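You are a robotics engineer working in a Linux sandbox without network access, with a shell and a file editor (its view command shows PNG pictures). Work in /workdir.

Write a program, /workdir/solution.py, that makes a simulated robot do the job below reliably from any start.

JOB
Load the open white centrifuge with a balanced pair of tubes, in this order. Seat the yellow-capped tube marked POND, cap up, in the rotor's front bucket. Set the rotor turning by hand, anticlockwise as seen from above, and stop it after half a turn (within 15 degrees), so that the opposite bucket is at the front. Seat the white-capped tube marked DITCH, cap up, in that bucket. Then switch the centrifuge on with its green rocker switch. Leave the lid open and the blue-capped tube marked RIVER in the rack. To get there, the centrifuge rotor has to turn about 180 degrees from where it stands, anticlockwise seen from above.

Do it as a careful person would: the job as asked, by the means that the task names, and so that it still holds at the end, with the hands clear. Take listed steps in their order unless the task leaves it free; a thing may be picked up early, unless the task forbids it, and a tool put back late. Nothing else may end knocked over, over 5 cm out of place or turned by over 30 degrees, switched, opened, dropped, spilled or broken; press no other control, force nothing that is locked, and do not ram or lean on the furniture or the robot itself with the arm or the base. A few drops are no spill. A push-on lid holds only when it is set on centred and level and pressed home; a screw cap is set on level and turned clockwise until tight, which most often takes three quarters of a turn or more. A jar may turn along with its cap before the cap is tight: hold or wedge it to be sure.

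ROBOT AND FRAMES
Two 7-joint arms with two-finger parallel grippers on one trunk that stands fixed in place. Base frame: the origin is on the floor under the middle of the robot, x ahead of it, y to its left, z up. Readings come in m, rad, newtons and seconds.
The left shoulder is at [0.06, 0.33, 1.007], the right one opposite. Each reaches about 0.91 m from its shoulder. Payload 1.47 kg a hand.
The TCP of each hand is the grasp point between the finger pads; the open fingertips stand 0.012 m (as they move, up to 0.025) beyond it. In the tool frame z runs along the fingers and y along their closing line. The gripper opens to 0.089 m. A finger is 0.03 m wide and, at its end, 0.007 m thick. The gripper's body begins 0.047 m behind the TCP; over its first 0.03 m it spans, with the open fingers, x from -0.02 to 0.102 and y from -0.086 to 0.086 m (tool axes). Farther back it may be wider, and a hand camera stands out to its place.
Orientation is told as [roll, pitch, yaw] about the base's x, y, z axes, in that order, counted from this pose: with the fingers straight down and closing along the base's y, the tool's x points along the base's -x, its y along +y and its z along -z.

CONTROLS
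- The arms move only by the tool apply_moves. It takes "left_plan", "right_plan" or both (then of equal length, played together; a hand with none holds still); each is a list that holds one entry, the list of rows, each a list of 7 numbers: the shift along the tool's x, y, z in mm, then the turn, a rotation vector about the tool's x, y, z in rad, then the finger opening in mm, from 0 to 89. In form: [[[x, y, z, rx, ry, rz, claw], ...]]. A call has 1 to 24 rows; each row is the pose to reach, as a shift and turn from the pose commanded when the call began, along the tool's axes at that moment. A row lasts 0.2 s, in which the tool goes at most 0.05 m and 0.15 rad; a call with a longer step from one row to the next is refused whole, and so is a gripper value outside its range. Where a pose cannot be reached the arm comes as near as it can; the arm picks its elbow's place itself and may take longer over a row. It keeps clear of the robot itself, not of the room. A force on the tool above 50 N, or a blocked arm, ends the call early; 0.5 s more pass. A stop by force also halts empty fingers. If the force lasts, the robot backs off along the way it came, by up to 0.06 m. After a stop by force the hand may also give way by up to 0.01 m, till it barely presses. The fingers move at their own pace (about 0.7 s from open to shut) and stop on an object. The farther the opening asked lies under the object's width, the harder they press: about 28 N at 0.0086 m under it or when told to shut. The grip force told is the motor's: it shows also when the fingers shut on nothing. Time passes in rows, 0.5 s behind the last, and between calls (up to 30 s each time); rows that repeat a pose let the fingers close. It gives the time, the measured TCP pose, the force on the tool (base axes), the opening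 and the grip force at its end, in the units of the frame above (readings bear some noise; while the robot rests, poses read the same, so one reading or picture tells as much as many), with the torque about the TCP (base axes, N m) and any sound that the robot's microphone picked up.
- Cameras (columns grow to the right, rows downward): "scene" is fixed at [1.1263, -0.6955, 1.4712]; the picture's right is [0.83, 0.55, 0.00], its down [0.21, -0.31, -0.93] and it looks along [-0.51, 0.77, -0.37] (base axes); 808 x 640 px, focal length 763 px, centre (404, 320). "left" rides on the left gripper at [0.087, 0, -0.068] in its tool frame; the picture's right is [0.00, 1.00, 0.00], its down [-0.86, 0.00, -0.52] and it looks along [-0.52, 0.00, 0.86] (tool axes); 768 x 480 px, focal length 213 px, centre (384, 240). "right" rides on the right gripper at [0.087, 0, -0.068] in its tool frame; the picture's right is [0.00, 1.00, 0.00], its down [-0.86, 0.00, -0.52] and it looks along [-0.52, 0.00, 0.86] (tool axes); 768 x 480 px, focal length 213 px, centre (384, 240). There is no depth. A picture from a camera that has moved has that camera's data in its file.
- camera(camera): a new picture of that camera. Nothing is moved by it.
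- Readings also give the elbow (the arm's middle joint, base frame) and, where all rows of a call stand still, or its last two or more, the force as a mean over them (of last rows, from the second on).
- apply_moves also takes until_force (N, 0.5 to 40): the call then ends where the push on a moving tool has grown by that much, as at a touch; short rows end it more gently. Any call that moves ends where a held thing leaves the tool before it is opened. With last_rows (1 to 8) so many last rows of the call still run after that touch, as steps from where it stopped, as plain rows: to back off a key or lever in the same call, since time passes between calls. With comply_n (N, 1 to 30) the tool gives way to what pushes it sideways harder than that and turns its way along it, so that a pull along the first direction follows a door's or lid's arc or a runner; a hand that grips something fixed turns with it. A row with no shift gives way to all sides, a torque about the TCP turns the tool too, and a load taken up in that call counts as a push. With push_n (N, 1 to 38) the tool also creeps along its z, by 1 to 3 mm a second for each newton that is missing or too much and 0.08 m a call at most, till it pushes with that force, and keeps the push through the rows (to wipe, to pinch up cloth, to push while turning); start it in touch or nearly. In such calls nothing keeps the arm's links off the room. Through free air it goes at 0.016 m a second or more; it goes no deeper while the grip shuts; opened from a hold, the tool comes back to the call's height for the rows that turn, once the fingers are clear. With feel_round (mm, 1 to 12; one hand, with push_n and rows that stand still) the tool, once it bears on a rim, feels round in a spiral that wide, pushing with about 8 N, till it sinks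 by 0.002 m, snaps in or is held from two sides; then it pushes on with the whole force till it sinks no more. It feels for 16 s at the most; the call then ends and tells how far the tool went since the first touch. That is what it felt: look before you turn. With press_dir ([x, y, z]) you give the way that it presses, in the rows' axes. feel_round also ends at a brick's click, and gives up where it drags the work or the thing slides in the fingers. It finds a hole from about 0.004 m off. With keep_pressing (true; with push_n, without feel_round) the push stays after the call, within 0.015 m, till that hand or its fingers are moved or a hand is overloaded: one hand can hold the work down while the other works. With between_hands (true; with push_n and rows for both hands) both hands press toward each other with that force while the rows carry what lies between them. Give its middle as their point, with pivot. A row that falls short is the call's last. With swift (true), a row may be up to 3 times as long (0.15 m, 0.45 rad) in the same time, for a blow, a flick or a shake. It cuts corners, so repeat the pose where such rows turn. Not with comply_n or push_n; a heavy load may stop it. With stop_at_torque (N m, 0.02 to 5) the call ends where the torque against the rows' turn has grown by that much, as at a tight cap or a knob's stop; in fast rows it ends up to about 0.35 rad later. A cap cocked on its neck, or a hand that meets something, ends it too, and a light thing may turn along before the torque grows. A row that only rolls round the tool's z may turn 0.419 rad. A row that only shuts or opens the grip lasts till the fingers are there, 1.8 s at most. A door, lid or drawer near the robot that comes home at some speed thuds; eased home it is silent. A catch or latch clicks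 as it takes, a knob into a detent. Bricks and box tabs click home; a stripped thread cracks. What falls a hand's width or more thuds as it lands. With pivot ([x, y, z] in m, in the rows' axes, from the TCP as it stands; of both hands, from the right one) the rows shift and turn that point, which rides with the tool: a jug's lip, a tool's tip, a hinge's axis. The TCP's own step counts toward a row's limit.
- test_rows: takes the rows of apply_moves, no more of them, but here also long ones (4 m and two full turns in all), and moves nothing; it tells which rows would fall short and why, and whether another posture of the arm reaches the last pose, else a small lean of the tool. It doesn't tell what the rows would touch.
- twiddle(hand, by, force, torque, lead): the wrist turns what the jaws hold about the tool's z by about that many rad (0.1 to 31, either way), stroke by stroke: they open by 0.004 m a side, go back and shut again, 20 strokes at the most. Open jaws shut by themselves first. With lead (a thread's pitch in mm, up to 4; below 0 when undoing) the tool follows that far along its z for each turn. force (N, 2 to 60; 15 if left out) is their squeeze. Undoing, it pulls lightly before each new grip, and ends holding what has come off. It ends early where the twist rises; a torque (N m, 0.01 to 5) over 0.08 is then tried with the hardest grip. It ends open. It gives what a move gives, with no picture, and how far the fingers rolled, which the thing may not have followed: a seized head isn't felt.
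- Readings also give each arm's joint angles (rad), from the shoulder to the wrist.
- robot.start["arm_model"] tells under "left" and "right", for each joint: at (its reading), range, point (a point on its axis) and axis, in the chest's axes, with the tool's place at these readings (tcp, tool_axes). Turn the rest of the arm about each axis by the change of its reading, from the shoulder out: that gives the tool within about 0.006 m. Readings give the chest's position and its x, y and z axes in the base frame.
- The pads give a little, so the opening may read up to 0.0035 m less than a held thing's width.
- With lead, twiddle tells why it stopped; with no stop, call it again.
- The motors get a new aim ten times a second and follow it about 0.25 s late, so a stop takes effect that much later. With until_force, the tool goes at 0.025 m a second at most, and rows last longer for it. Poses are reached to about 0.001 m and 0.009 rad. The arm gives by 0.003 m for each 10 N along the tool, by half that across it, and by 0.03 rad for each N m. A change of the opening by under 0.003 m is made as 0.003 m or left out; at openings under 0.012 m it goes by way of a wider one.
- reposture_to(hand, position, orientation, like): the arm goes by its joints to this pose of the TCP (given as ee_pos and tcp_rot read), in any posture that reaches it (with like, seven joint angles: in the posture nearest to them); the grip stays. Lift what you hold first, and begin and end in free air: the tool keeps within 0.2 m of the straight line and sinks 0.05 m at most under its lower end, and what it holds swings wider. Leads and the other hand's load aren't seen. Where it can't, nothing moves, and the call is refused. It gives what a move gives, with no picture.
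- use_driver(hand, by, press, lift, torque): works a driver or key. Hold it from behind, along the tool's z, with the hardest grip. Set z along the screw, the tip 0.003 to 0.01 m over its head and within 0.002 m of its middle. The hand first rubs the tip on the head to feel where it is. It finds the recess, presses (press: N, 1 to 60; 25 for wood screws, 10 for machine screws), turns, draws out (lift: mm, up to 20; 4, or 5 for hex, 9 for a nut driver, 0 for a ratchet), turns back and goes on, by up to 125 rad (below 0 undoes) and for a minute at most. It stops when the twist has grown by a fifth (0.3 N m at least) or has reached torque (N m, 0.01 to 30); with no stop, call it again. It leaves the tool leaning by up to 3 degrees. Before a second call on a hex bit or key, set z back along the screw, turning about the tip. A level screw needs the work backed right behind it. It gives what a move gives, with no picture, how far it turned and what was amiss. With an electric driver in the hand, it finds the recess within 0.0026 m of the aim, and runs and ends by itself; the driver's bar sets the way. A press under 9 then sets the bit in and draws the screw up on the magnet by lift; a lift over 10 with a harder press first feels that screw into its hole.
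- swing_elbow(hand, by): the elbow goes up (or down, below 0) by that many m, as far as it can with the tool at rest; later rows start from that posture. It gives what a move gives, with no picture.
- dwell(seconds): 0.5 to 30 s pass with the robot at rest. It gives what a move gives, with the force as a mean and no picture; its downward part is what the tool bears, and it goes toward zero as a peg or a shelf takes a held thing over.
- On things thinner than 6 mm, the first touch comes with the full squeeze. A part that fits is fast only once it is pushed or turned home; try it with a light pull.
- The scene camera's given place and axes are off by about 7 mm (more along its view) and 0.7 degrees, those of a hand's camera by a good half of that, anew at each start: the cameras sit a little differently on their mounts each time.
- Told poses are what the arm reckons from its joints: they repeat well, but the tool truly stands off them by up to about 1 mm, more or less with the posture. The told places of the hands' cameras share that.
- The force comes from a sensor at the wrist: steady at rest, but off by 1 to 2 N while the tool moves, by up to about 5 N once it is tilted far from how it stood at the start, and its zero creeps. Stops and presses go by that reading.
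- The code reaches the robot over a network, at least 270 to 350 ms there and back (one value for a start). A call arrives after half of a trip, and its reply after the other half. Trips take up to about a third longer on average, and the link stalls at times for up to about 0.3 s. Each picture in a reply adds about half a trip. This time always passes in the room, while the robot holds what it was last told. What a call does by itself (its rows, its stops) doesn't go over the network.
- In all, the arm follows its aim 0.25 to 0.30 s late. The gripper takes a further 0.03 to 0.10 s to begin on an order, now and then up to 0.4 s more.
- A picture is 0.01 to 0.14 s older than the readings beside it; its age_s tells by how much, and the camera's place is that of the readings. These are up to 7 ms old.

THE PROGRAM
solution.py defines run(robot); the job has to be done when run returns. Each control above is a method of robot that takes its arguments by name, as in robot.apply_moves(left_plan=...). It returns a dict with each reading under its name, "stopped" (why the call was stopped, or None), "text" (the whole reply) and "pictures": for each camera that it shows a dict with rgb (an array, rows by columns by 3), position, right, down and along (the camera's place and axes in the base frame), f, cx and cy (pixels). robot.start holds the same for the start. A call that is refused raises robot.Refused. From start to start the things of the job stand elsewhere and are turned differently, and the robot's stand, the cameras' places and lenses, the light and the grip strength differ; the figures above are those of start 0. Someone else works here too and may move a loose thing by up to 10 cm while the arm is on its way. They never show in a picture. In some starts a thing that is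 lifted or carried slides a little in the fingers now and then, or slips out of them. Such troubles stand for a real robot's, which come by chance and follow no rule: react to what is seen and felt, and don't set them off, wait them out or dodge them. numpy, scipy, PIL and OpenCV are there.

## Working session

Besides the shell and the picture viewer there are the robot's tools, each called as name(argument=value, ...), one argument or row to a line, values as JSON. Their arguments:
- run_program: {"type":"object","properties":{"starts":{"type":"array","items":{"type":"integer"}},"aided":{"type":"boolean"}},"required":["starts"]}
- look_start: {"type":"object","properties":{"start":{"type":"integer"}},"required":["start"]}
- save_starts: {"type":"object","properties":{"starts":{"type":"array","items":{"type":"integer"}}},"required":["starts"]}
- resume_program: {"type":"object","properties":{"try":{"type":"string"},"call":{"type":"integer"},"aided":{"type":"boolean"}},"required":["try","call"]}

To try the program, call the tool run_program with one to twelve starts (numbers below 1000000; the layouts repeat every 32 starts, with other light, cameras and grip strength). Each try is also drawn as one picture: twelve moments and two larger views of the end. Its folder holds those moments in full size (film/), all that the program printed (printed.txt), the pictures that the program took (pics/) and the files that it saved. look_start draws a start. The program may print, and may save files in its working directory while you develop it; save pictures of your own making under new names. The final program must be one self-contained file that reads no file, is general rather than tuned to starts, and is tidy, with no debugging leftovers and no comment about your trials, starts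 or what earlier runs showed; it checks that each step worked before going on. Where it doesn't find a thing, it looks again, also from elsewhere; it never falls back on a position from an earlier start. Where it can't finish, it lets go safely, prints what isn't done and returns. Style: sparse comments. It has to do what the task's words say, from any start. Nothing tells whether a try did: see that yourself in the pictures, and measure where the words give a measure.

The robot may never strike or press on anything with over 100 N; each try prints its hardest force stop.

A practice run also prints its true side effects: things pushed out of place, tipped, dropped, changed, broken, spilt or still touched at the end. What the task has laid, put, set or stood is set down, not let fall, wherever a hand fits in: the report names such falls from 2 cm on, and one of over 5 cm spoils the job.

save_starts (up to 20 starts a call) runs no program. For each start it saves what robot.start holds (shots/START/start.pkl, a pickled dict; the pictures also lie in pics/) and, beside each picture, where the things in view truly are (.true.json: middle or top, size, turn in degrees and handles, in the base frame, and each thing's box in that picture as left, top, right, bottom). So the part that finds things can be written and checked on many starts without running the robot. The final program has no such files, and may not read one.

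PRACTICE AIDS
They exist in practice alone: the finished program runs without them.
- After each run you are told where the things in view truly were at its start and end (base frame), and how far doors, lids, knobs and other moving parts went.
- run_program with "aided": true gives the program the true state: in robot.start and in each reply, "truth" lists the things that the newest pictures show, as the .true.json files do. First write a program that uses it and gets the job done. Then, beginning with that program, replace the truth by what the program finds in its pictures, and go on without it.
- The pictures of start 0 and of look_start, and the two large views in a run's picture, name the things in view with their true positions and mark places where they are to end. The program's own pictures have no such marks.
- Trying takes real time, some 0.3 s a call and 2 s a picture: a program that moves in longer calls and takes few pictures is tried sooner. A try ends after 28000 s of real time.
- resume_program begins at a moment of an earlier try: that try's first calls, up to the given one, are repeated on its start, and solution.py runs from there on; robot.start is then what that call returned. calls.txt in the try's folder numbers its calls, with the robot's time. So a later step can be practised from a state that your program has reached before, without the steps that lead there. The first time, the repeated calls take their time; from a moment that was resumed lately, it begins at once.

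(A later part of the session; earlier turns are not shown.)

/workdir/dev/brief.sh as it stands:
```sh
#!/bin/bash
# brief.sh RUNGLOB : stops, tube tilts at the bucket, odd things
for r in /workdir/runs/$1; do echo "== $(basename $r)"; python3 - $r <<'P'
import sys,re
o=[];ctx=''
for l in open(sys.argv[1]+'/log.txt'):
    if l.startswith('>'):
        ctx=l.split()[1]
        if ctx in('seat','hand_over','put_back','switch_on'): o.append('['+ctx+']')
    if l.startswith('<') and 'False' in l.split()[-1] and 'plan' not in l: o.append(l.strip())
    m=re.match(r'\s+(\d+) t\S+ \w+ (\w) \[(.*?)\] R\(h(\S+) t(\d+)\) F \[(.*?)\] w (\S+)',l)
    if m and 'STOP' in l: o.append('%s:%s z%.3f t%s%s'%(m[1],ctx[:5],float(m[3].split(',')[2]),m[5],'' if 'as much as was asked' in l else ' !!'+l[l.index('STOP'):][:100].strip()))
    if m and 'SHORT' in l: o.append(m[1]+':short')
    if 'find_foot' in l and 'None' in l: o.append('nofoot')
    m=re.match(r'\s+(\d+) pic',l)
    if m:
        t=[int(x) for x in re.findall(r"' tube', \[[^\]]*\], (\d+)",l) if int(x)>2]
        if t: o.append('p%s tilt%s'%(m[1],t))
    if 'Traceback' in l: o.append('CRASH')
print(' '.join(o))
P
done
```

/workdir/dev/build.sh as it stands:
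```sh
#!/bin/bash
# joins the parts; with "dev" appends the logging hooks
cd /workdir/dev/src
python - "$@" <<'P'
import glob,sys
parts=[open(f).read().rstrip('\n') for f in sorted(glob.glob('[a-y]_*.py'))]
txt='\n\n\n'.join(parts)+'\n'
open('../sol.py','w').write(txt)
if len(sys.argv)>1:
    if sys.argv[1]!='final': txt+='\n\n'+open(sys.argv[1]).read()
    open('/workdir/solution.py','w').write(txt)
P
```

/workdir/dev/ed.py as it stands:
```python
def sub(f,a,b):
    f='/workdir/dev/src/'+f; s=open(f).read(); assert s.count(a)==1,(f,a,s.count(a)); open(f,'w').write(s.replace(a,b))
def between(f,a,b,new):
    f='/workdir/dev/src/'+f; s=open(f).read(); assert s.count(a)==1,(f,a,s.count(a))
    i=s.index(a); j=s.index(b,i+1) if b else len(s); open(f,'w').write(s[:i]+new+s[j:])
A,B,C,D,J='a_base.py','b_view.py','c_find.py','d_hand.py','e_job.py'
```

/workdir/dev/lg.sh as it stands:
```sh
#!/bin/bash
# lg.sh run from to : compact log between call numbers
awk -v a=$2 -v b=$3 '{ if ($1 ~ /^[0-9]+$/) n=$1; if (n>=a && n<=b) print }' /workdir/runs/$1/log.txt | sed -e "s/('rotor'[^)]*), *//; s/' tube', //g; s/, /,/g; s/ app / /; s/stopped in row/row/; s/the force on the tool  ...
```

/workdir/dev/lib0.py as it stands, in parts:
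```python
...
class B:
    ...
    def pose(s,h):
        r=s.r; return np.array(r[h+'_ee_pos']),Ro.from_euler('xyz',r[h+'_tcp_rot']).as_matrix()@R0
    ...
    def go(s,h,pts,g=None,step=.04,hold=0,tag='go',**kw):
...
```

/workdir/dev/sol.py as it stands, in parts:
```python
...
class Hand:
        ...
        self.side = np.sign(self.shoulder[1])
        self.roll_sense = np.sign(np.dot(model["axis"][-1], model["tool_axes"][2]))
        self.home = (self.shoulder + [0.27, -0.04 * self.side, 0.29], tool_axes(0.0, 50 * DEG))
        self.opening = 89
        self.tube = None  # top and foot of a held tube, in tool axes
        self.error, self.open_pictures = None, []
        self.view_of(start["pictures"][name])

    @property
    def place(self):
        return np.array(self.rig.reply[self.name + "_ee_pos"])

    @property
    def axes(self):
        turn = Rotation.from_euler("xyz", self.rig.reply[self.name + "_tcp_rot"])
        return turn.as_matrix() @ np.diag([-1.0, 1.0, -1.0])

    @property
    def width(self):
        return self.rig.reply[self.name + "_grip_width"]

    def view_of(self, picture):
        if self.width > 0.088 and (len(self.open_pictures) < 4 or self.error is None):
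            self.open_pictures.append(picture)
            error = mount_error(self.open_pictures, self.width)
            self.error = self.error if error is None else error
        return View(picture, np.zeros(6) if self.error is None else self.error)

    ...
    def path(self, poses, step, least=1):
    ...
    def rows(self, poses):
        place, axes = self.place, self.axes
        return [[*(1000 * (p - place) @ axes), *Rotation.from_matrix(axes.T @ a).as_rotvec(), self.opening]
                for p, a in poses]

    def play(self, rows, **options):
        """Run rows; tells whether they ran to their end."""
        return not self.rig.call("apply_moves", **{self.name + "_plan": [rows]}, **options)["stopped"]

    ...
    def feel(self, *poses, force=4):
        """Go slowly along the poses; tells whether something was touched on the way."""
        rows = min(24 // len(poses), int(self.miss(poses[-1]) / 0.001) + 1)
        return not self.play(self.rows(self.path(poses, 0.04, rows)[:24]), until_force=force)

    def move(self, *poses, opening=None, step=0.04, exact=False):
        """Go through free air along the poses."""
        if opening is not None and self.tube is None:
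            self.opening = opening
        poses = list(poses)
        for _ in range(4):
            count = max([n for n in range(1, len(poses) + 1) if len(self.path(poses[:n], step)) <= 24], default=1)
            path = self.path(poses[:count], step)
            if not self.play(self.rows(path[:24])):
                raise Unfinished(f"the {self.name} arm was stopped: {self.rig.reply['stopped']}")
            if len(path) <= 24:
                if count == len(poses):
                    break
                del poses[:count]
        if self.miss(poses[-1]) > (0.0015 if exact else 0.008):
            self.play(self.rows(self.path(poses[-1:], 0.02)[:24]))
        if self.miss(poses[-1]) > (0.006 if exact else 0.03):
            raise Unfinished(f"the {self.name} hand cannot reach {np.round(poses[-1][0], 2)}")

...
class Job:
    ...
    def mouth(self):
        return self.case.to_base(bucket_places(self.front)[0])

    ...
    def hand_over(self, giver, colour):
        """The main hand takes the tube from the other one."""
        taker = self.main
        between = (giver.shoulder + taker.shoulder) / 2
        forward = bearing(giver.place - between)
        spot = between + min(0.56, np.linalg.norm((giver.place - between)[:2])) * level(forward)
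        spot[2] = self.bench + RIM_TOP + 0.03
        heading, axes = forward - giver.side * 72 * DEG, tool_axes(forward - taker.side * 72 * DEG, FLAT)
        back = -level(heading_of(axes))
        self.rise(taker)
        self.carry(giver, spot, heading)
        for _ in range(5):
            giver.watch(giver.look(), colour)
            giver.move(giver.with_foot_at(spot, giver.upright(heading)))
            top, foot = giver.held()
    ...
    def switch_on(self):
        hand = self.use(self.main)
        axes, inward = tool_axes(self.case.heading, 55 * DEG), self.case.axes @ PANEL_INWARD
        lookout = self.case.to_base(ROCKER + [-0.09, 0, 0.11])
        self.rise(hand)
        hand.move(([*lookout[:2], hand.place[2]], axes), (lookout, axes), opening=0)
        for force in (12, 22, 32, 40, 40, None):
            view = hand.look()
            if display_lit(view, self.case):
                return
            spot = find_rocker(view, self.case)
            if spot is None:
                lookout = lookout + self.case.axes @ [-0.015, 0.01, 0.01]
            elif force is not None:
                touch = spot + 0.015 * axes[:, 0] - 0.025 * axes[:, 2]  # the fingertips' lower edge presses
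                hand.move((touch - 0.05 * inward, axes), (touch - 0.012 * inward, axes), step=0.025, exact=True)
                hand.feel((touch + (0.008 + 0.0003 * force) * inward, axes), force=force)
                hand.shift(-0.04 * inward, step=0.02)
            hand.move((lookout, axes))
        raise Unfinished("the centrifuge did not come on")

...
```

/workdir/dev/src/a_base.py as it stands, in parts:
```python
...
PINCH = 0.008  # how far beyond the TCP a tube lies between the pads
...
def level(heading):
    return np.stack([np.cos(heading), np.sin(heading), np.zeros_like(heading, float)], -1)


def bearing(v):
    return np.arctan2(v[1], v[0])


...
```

```bash
cd /workdir; dev/lg.sh 018_start15 116 128 230 | grep -v "find_rotor\|mount_e\|-> None"; grep -E "^  123 " runs/018_start15/log.txt; dev/lg.sh 018_start15 94 100 260| grep -v "find_"; dev/lg.sh 018_start6 63 68 200| grep -v "find_rot"
```

```text
 116 t242.7 r [0.538,-0.2518,1.1997] R(h53 t64) F [0.0,0.0,0.2] w 0.04 q [-1.0,-0.5,0.6,2.1,1.4,1.4,-1.6] 
 117 t245.3 r [0.3293,-0.29,1.2965] R(h-0 t50) F [0.2,0.3,0.2] w 0.0888 q [-1.1,-1.3,0.2,2.2,0.9,1.6,-0.7] 
 118 t247.0 l [0.7562,0.1675,1.2032] R(h1 t50) F [0.3,-0.2,-0.3] w 0.0888 q [2.6,-0.5,-2.1,1.3,-1.0,0.8,0.8] 
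 119 pic left [([1.0,0.169,1.079],0),([0.78,0.17,1.079],0),([0.775,-0.117,0.973],0)]
 find_cap (yellow) -> [0.9991,0.1699,1.1374]
 find_cap (white) -> [0.7813,0.1707,1.1376]
> check ()
> switch_on ()
 120 t250.4 l [0.538,0.0009,1.0853] R(h1 t55) F [0.4,-0.3,-0.3] w 0.0 q [2.4,0.4,-1.8,2.2,-0.5,0.4,1.1] 
 121 pic left [([1.0,0.169,1.079],0),([0.78,0.17,1.079],0),([0.775,-0.117,0.973],0)]
 display_lit () -> False
 find_rocker () -> [0.618,0.0047,0.9697]
 122 t252.7 l [0.599,0.0043,1.0062] R(h1 t55) F [0.4,-0.4,0.0] w 0.0 q [1.8,0.5,-1.4,2.1,-0.5,0.1,1.2] 
 123 t256.7 l [0.6054,0.0048,0.9954] R(h1 t55) F [0.4,-0.5,0.1] w 0.0 q [1.8,0.6,-1.3,2.1,-0.5,0.1,1.2] STOP row 16 (left hand): the force on the tool passed its limit at 50 N (the reading click
 124 t258.1 l [0.5808,0.0041,1.027] R(h0 t55) F [0.2,-0.3,-0.3] w 0.0 q [2.0,0.5,-1.5,2.1,-0.5,0.2,1.2] 
 125 t259.4 l [0.5372,0.0007,1.0856] R(h0 t55) F [0.2,-0.6,-0.3] w 0.0 q [2.4,0.4,-1.8,2.2,-0.5,0.4,1.1] 
 126 pic left [([1.0,0.169,1.079],0),([0.78,0.17,1.079],0),([0.775,-0.117,0.973],0)]
 display_lit () -> True
> withdraw ()
 127 t261.4 l [0.5377,0.0012,1.1997] R(h0 t55) F [0.4,-0.5,-0.1] w 0.0 q [2.6,0.4,-2.0,1.9,-0.4,0.6,0.9] 
 128 t265.0 l [0.3285,0.2878,1.2958] R(h0 t50) F [0.1,-0.4,-0.1] w 0.0888 q [2.6,1.2,-2.9,2.2,0.5,1.3,-0.3] 
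  123 t256.7 app l [0.6054, 0.0048, 0.9954] R(h1 t55) F [0.4, -0.5, 0.1] w 0.0 q [1.8, 0.6, -1.3, 2.1, -0.5, 0.1, 1.2] STOP stopped in row 16 (left hand): the force on the tool passed its limit at 50 N (the reading  click
 94 pic left [([1.0,0.169,1.079],0),([0.59,-0.183,1.198],1),([0.775,-0.117,0.973],0)]
 95 t203.1 l [0.5912,-0.1398,1.2581] R(h-91 t64) F [0.0,-0.5,-0.1] w 0.0315 q [3.0,-1.2,-1.2,1.0,-0.9,1.1,-0.6] 
 96 t204.1 l [0.592,-0.1383,1.2583] R(h-91 t64) F [-0.1,-0.6,-0.1] w 0.0315 q [3.0,-1.2,-1.2,1.0,-0.9,1.1,-0.6] 
 97 t209.2 l [0.5921,-0.166,1.258] R(h-90 t64) F [0.2,-0.6,-0.1] w 0.0315 q [3.1,-1.0,-1.6,0.9,-0.4,1.0,-0.7] [('SHORT','row 21 (row 21: joint 1 at its end (1 is at the shoulder); short by 0.004 m and 0.0 rad)')] 
 98 pic left [([1.0,0.169,1.079],0),([0.59,-0.183,1.198],1),([0.775,-0.117,0.973],0)]
 99 t211.5 l [0.5925,-0.1668,1.2575] R(h-90 t64) F [0.0,-0.5,-0.1] w 0.0315 q [3.1,-1.0,-1.6,0.9,-0.3,1.0,-0.7] [('SHORT','row 5 (row 5: joint 1 at its end (1 is at the shoulder); short by 0.004 m and 0.017 rad)')] 
 100 t212.9 l [0.5913,-0.1673,1.2576] R(h-91 t64) F [-2.8,-0.2,-0.1] w 0.0205 q [3.1,-1.0,-1.6,0.9,-0.3,1.0,-0.7] 
< take True
 63 t142.5 l [0.7247,0.1692,1.1979] R(h-0 t64) F [-0.1,0.1,-0.5] w 0.0155 q [0.3,0.1,-0.1,1.8,-0.9,0.2,0.9] 
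 64 pic left [([0.949,0.169,1.079],0),([0.731,0.17,1.163],3),([0.628,-0.117,0.973],0)]
 find_cap (white) -> [0.7337,0.1688,1.2224]
 find_foot () -> [0.7278,0.1685,1.1045]
 65 t144.5 l [0.7224,0.1707,1.1902] R(h0 t67) F [0.0,-0.3,-0.6] w 0.0155 q [0.3,0.1,-0.1,1.8,-1.1,0.2,1.2] 
 66 t149.4 l [0.7228,0.1705,1.1233] R(h0 t67) F [-3.3,0.1,-1.2] w 0.0155 q [0.4,0.2,-0.2,1.8,-1.6,0.1,1.7] STOP row 18 (left hand): until
< lower_in True
 67 t151.2 l [0.7234,0.1709,1.1245] R(h-0 t67) F [0.4,-0.6,-0.1] w 0.0435 q [0.4,0.2,-0.2,1.8,-1.5,0.1,1.6] 
 68 t153.2 l [0.7233,0.1711,1.2] R(h-0 t67) F [0.4,-0.5,-0.1] w 0.0435 q [0.3,0.1,-0.1,1.8,-1.0,0.2,1.1] 
```

```bash
cd /workdir; cp solution.py dev/solution_018.py; cat dev/lib0.py > solution.py; cat >> solution.py <<'E'
def run(robot):
    import builtins
    b=B(robot); h='left'; out=open('log.txt','w'); b.g[h]=0
    globals()['print']=lambda *a:None
    p0,R=b.pose(h); inw=np.array([.62,0,-.78])
    def step(d,n=1,**k):
        r=robot.apply_moves(left_plan=[[[*(1000*d*(i+1)/n*inw@R),0,0,0,0] for i in range(n)]],**k); b.r=r
        builtins.print('%.1f'%(1000*(b.pose(h)[0]-p0)@inw),r['left_wrist_force'],r['stopped'],r.get('heard'),file=out,flush=True)
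        return r
    step(.008,8)
    for i in range(30):
        r=step(.0004)
        if np.linalg.norm(r['left_wrist_force'])>25 or r['stopped']: break
    builtins.print(r['text'],file=out)
    step(-.02,4)
E
```

```text
(no output)
```

resume_program(
  try="018_start15",
  call=122,
)

```text
start 15: the program ran to its end; ended at 288 s after 32 calls; force stops 0; side effects: none; picture: runs/019_start15/film.png
truly, at the start (base frame, m): centrifuge tube middle [0.775, -0.159, 0.973], turned -90.0 degrees; centrifuge rotor middle [0.89, 0.17, 1.041], turned to 0.0 degrees (shut 0.0, open 180.0); centrifuge tube middle [0.775, -0.243, 0.973], turned -90.0 degrees; centrifuge back bucket top [1.0, 0.17, 1.02], turned -90.0 degrees; centrifuge power switch middle [0.626, 0.005, 0.975], turned to -7.0 degrees (shut -7.0, open 7.0); centrifuge time dial middle [0.612, 0.24, 0.972], turned to 0.0 degrees (shut 0.0, open 180.0); centrifuge start button middle [0.618, 0.14, 0.968], slid to -0.0 (shut 0.0, open 0.004); centrifuge stop button middle [0.618, 0.08, 0.968], slid to -0.0 (shut 0.0, open 0.004); centrifuge speed dial middle [0.62, 0.33, 0.978], turned to 0.0 degrees (shut 0.0, open 180.0)
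truly, at the end (base frame, m): centrifuge tube middle [1.0, 0.169, 1.079], turned -125.0 degrees; centrifuge front bucket top [1.0, 0.17, 1.02], turned 90.0 degrees; centrifuge rotor middle [0.89, 0.17, 1.041], turned to 179.8 degrees (shut 0.0, open 180.0); centrifuge tube middle [0.78, 0.17, 1.079], turned 55.0 degrees; centrifuge power switch middle [0.626, 0.005, 0.975], turned to 7.0 degrees (shut -7.0, open 7.0); centrifuge stop button middle [0.618, 0.08, 0.968], slid to -0.0 (shut 0.0, open 0.004); centrifuge start button middle [0.618, 0.14, 0.968], slid to -0.0 (shut 0.0, open 0.004); centrifuge tube middle [0.775, -0.117, 0.973], turned -90.0 degrees; centrifuge time dial middle [0.612, 0.24, 0.972], turned to 0.0 degrees (shut 0.0, open 180.0); tube rack middle [0.775, -0.18, 0.935], turned -90.0 degrees; centrifuge speed dial middle [0.62, 0.33, 0.978], turned to 0.0 degrees (shut 0.0, open 180.0); centrifuge bench top drawer middle [0.771, 0.15, 0.753], slid to 0.0 (shut 0.0, open 0.4); photometer wavelength dial middle [0.693, -0.405, 0.975], turned to 0.0 degrees (shut 0.0, open 240.0); tip box lid middle [1.0, -0.18, 0.962], turned -95.0 degrees; pipette tip box middle [1.0, -0.18, 0.936], turned -95.0 degrees
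truly, parts that move: centrifuge rotor turns from 0 (shut) to 180 (open) degrees: 0 at the start, 0 to 179.8 on the way, 179.8 at the end; centrifuge power switch turns from -7 (shut) to 7 (open) degrees: -7 at the start, -7 to 7 on the way, 7 at the end; centrifuge time dial turns from 0 (shut) to 180 (open) degrees: 0 at the start, 0 to 0 on the way, 0 at the end; centrifuge start button slides from 0 (shut) to 4 (open) mm: -0 at the start, -0 to -0 on the way, -0 at the end; centrifuge stop button slides from 0 (shut) to 4 (open) mm: -0 at the start, -0 to -0 on the way, -0 at the end; centrifuge speed dial turns from 0 (shut) to 180 (open) degrees: 0 at the start, 0 to 0 on the way, 0 at the end; centrifuge lid turns from 0 (shut) to 85 (open) degrees: 85 at the start, 85 to 85 on the way, 85 at the end; photometer wavelength dial turns from 0 (shut) to 240 (open) degrees: 0 at the start, 0 to 0 on the way, 0 at the end
```

```bash
cd /workdir; cut -c1-200 runs/019_start15/log.txt | head -45; grep -i -A3 "force stop\|50 N" runs/018_start15/printed.txt | head
```

```text
7.9 [0.2, -0.3, -0.2] None None
7.8 [0.2, -0.4, -0.3] None None
7.8 [0.2, -0.3, -0.1] None None
9.4 [0.6, -0.3, 0.0] None None
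9.3 [0.4, -0.5, 0.0] None None
9.3 [0.4, -0.4, -0.1] None None
9.7 [0.2, -0.5, 0.6] None None
9.7 [-1.1, -0.5, 0.7] None None
9.8 [-0.1, -0.7, 1.9] None None
9.8 [-2.1, -0.1, 3.0] None None
9.8 [-2.1, -0.2, 3.0] None None
9.9 [-2.7, 0.1, 4.5] None None
9.9 [-2.8, 0.0, 4.6] None None
12.2 [-2.6, 0.0, 1.2] None click
12.2 [-4.4, 1.3, 3.2] None None
12.2 [-4.2, 1.0, 3.2] None None
12.2 [-4.3, 1.1, 3.1] None None
12.2 [-7.0, 1.8, 5.1] None None
12.2 [-7.1, 1.7, 5.4] None None
12.2 [-7.2, 1.9, 5.2] None None
12.2 [-7.3, 1.8, 5.3] None None
12.2 [-10.3, 2.5, 7.6] None None
12.2 [-10.1, 2.6, 7.5] None None
12.2 [-10.0, 2.6, 7.4] None None
12.2 [-10.8, 2.7, 9.0] None None
12.2 [-13.1, 3.1, 9.7] None None
12.2 [-13.1, 3.2, 9.6] None None
12.2 [-15.3, 4.9, 11.7] None None
12.2 [-15.1, 4.7, 11.7] None None
12.3 [-17.6, 5.3, 12.3] None None
12.3 [-17.5, 5.3, 12.1] None None
t: 286.4
left_ee_pos: [0.6064, 0.0049, 0.9962]
left_tcp_rot: [-0.005, 0.951, -3.137]
left_wrist_force: [-17.5, 5.3, 12.1]
left_ft_torque: [0.2, 0.35, 0.12]
left_grip_width: 0.0
left_finger_force: 22.1
left_joint angles: [1.778, 0.55, -1.311, 2.093, -0.478, 0.122, 1.196]
left_elbow: [0.076, 0.1581, 1.25]
right_ee_pos: [0.3291, -0.2898, 1.2967]
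right_tcp_rot: [0.007, 0.874, -3.137]
right_wrist_force: [0.0, 0.0, 0.4]
right_ft_torque: [-0.01, 0.04, 0.0]
right_grip_width: 0.0888
```

```bash
cd /workdir; cat dev/lib0.py > solution.py; cat >> solution.py <<'E'
def run(robot):
    import builtins
    b=B(robot); h='left'; out=open('log.txt','w'); b.g[h]=0
    globals()['print']=lambda *a:None
    p0,R=b.pose(h); inw=np.array([.62,0,-.78]); up=np.array([.78,0,.62])
    def press(tag,off,d0,d1,n,**k):
        b.go(h,[(p0+off,R)],step=.01); b.go(h,[(p0+off+d0*inw,R)],step=.004)
        p,Rm=b.pose(h); goal=p0+off+d1*inw
        r=robot.apply_moves(left_plan=[[[*(1000*(goal-p)*(i+1)/n@Rm),0,0,0,0] for i in range(n)]],**k); b.r=r
        builtins.print(tag,d0,d1,n,k,'%.1f'%(1000*(b.pose(h)[0]-p0)@inw),r['left_wrist_force'],r['stopped'],r.get('heard'),file=out,flush=True)
        b.go(h,[(p0+off-.004*inw,R)],step=.01)
    for d0,d1,n,f in ((0,.0236,24,12),(0,.0236,24,12),(0,.0236,24,12),(0,.014,14,10),(0,.014,14,20),(0,.014,14,35),(.006,.016,24,12),(.006,.016,24,12),(.006,.0145,24,9),(0,.0236,24,12)):
        press('on ',0*up,d0,d1,n,until_force=f)
        press('off',.021*up,.004,.016,24,until_force=12)
E
```

```text
(no output)
```

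resume_program(
  try="018_start15",
  call=122,
)

```text
start 15: the program ran to its end; ended at 433 s after 80 calls; force stops 2, the hardest at 50 N; side effects: none; picture: runs/020_start15/film.png
truly, at the start (base frame, m): centrifuge tube middle [0.775, -0.159, 0.973], turned -90.0 degrees; centrifuge rotor middle [0.89, 0.17, 1.041], turned to 0.0 degrees (shut 0.0, open 180.0); centrifuge tube middle [0.775, -0.243, 0.973], turned -90.0 degrees; centrifuge back bucket top [1.0, 0.17, 1.02], turned -90.0 degrees; centrifuge power switch middle [0.626, 0.005, 0.975], turned to -7.0 degrees (shut -7.0, open 7.0); centrifuge time dial middle [0.612, 0.24, 0.972], turned to 0.0 degrees (shut 0.0, open 180.0); centrifuge start button middle [0.618, 0.14, 0.968], slid to -0.0 (shut 0.0, open 0.004); centrifuge stop button middle [0.618, 0.08, 0.968], slid to -0.0 (shut 0.0, open 0.004); centrifuge speed dial middle [0.62, 0.33, 0.978], turned to 0.0 degrees (shut 0.0, open 180.0)
truly, at the end (base frame, m): centrifuge tube middle [1.0, 0.169, 1.079], turned -125.0 degrees; centrifuge front bucket top [1.0, 0.17, 1.02], turned 90.0 degrees; centrifuge rotor middle [0.89, 0.17, 1.041], turned to 179.8 degrees (shut 0.0, open 180.0); centrifuge tube middle [0.78, 0.17, 1.079], turned 55.0 degrees; centrifuge power switch middle [0.626, 0.005, 0.975], turned to -7.0 degrees (shut -7.0, open 7.0); centrifuge stop button middle [0.618, 0.08, 0.968], slid to -0.0 (shut 0.0, open 0.004); centrifuge start button middle [0.618, 0.14, 0.968], slid to -0.0 (shut 0.0, open 0.004); centrifuge tube middle [0.775, -0.117, 0.973], turned -90.0 degrees; centrifuge time dial middle [0.612, 0.24, 0.972], turned to 0.0 degrees (shut 0.0, open 180.0); tube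 rack middle [0.775, -0.18, 0.935], turned -90.0 degrees; centrifuge speed dial middle [0.62, 0.33, 0.978], turned to 0.0 degrees (shut 0.0, open 180.0); centrifuge bench top drawer middle [0.771, 0.15, 0.753], slid to 0.0 (shut 0.0, open 0.4); photometer wavelength dial middle [0.693, -0.405, 0.975], turned to 0.0 degrees (shut 0.0, open 240.0); tip box lid middle [1.0, -0.18, 0.962], turned -95.0 degrees; pipette tip box middle [1.0, -0.18, 0.936], turned -95.0 degrees
truly, parts that move: centrifuge rotor turns from 0 (shut) to 180 (open) degrees: 0 at the start, 0 to 179.8 on the way, 179.8 at the end; centrifuge power switch turns from -7 (shut) to 7 (open) degrees: -7 at the start, -7 to 7 on the way, -7 at the end; centrifuge time dial turns from 0 (shut) to 180 (open) degrees: 0 at the start, 0 to 0 on the way, 0 at the end; centrifuge start button slides from 0 (shut) to 4 (open) mm: -0 at the start, -0 to -0 on the way, -0 at the end; centrifuge stop button slides from 0 (shut) to 4 (open) mm: -0 at the start, -0 to -0 on the way, -0 at the end; centrifuge speed dial turns from 0 (shut) to 180 (open) degrees: 0 at the start, 0 to 0 on the way, 0 at the end; centrifuge bench top drawer slides from 0 (shut) to 400 (open) mm: 0 at the start, 0 to 0 on the way, 0 at the end; photometer wavelength dial turns from 0 (shut) to 240 (open) degrees: 0 at the start, 0 to 0 on the way, 0 at the end
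```

```bash
cd /workdir; cut -c1-420 runs/020_start15/log.txt | sed 's/the force on the tool changed by as much as was asked/UNTIL/'
```

```text
on  0 0.0236 24 {'until_force': 12} 12.2 [-0.5, -0.1, 0.5] stopped in row 18 (left hand): UNTIL; the commanded pose now lies on the row's line, as far along as the tool got click
off 0.004 0.016 24 {'until_force': 12} 12.4 [-8.7, 1.5, 6.5] None click
on  0 0.0236 24 {'until_force': 12} 12.3 [-1.0, 0.0, 0.0] stopped in row 18 (left hand): UNTIL; the commanded pose now lies on the row's line, as far along as the tool got click
off 0.004 0.016 24 {'until_force': 12} 12.2 [-5.9, 1.4, 5.8] None click
on  0 0.0236 24 {'until_force': 12} 12.1 [-3.4, 0.4, 1.0] stopped in row 19 (left hand): UNTIL; the commanded pose now lies on the row's line, as far along as the tool got click
off 0.004 0.016 24 {'until_force': 12} 12.4 [-7.5, 2.8, 6.4] None click
on  0 0.014 14 {'until_force': 10} 12.3 [-3.4, 0.2, 1.9] None click
off 0.004 0.016 24 {'until_force': 12} 12.3 [-6.7, 2.1, 5.1] None click
on  0 0.014 14 {'until_force': 20} 12.5 [-4.2, 1.2, 2.9] None click
off 0.004 0.016 24 {'until_force': 12} 12.7 [-7.2, 2.5, 6.4] None click
on  0 0.014 14 {'until_force': 35} 12.2 [-0.4, -0.8, 0.1] stopped in row 14 (left hand): the force on the tool passed its limit at 50 N (the readings are from after the stop); the commanded pose is now the measured one click
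off 0.004 0.016 24 {'until_force': 12} 12.6 [-7.0, 2.1, 6.3] None click
on  0.006 0.016 24 {'until_force': 12} 12.2 [-0.6, -0.4, 0.2] stopped in row 24 (left hand): UNTIL; the commanded pose now lies on the row's line, as far along as the tool got click
off 0.004 0.016 24 {'until_force': 12} 12.5 [-8.2, 2.0, 5.8] None click
on  0.006 0.016 24 {'until_force': 12} 12.2 [-2.4, 0.0, 1.0] stopped in row 24 (left hand): UNTIL; the commanded pose now lies on the row's line, as far along as the tool got click
off 0.004 0.016 24 {'until_force': 12} 12.3 [-7.5, 2.8, 6.7] None click
on  0.006 0.0145 24 {'until_force': 9} 12.1 [-0.9, -0.2, 0.2] stopped in row 24 (left hand): UNTIL; the commanded pose now lies on the row's line, as far along as the tool got click
off 0.004 0.016 24 {'until_force': 12} 12.2 [-7.3, 2.2, 6.5] None click
on  0 0.0236 24 {'until_force': 12} 12.4 [-0.7, -0.9, 0.6] stopped in row 16 (left hand): the force on the tool passed its limit at 50 N (the readings are from after the stop); the commanded pose is now the measured one click
off 0.004 0.016 24 {'until_force': 12} 12.4 [-5.9, 0.7, 5.6] None click
```

```bash
cd /workdir/dev
python3 - <<'E'
from ed import *
sub(D,'''    def view_of(''','''    @property
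    def force(self):
        return np.array(self.rig.reply[self.name + "_wrist_force"])

    def view_of(''')
sub(D,'''    def move(self, *poses''','''    def press(self, direction, travel, force):
        """Creep on till something clicks or pushes back with this force."""
        rest = self.force
        for _ in range(int(travel / 0.002)):
            self.play(self.rows(self.path([(self.place + 0.002 * direction, self.axes)], 0.0003)), until_force=15)
            if "click" in str(self.rig.reply.get("heard")) or np.linalg.norm(self.force - rest) > force:
                break

    def move(self, *poses''')
sub(J,'''(touch - 0.012 * inward, axes), step=0.025, exact=True)
                hand.feel((touch + (0.008 + 0.0003 * force) * inward, axes), force=force)
''','''(touch - 0.015 * inward, axes), step=0.025, exact=True)
                hand.feel((touch - 0.007 * inward, axes))
                hand.press(inward, 0.015 + 0.0004 * force, force)
''')
sub(J,"for force in (12, 22, 32, 40, 40, None):","for force in (12, 22, 32, 38, 38, None):")
sub(J,'''        forward = bearing(giver.place - between)
        spot = between + min(0.56, np.linalg.norm((giver.place - between)[:2])) * level(forward)
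''','''        forward = bearing((2 * giver.place + self.mouth()) / 3 - between)
        spot = between + 0.5 * level(forward)
''')
E
./build.sh ../hook.py
```

```text
(no output)
```

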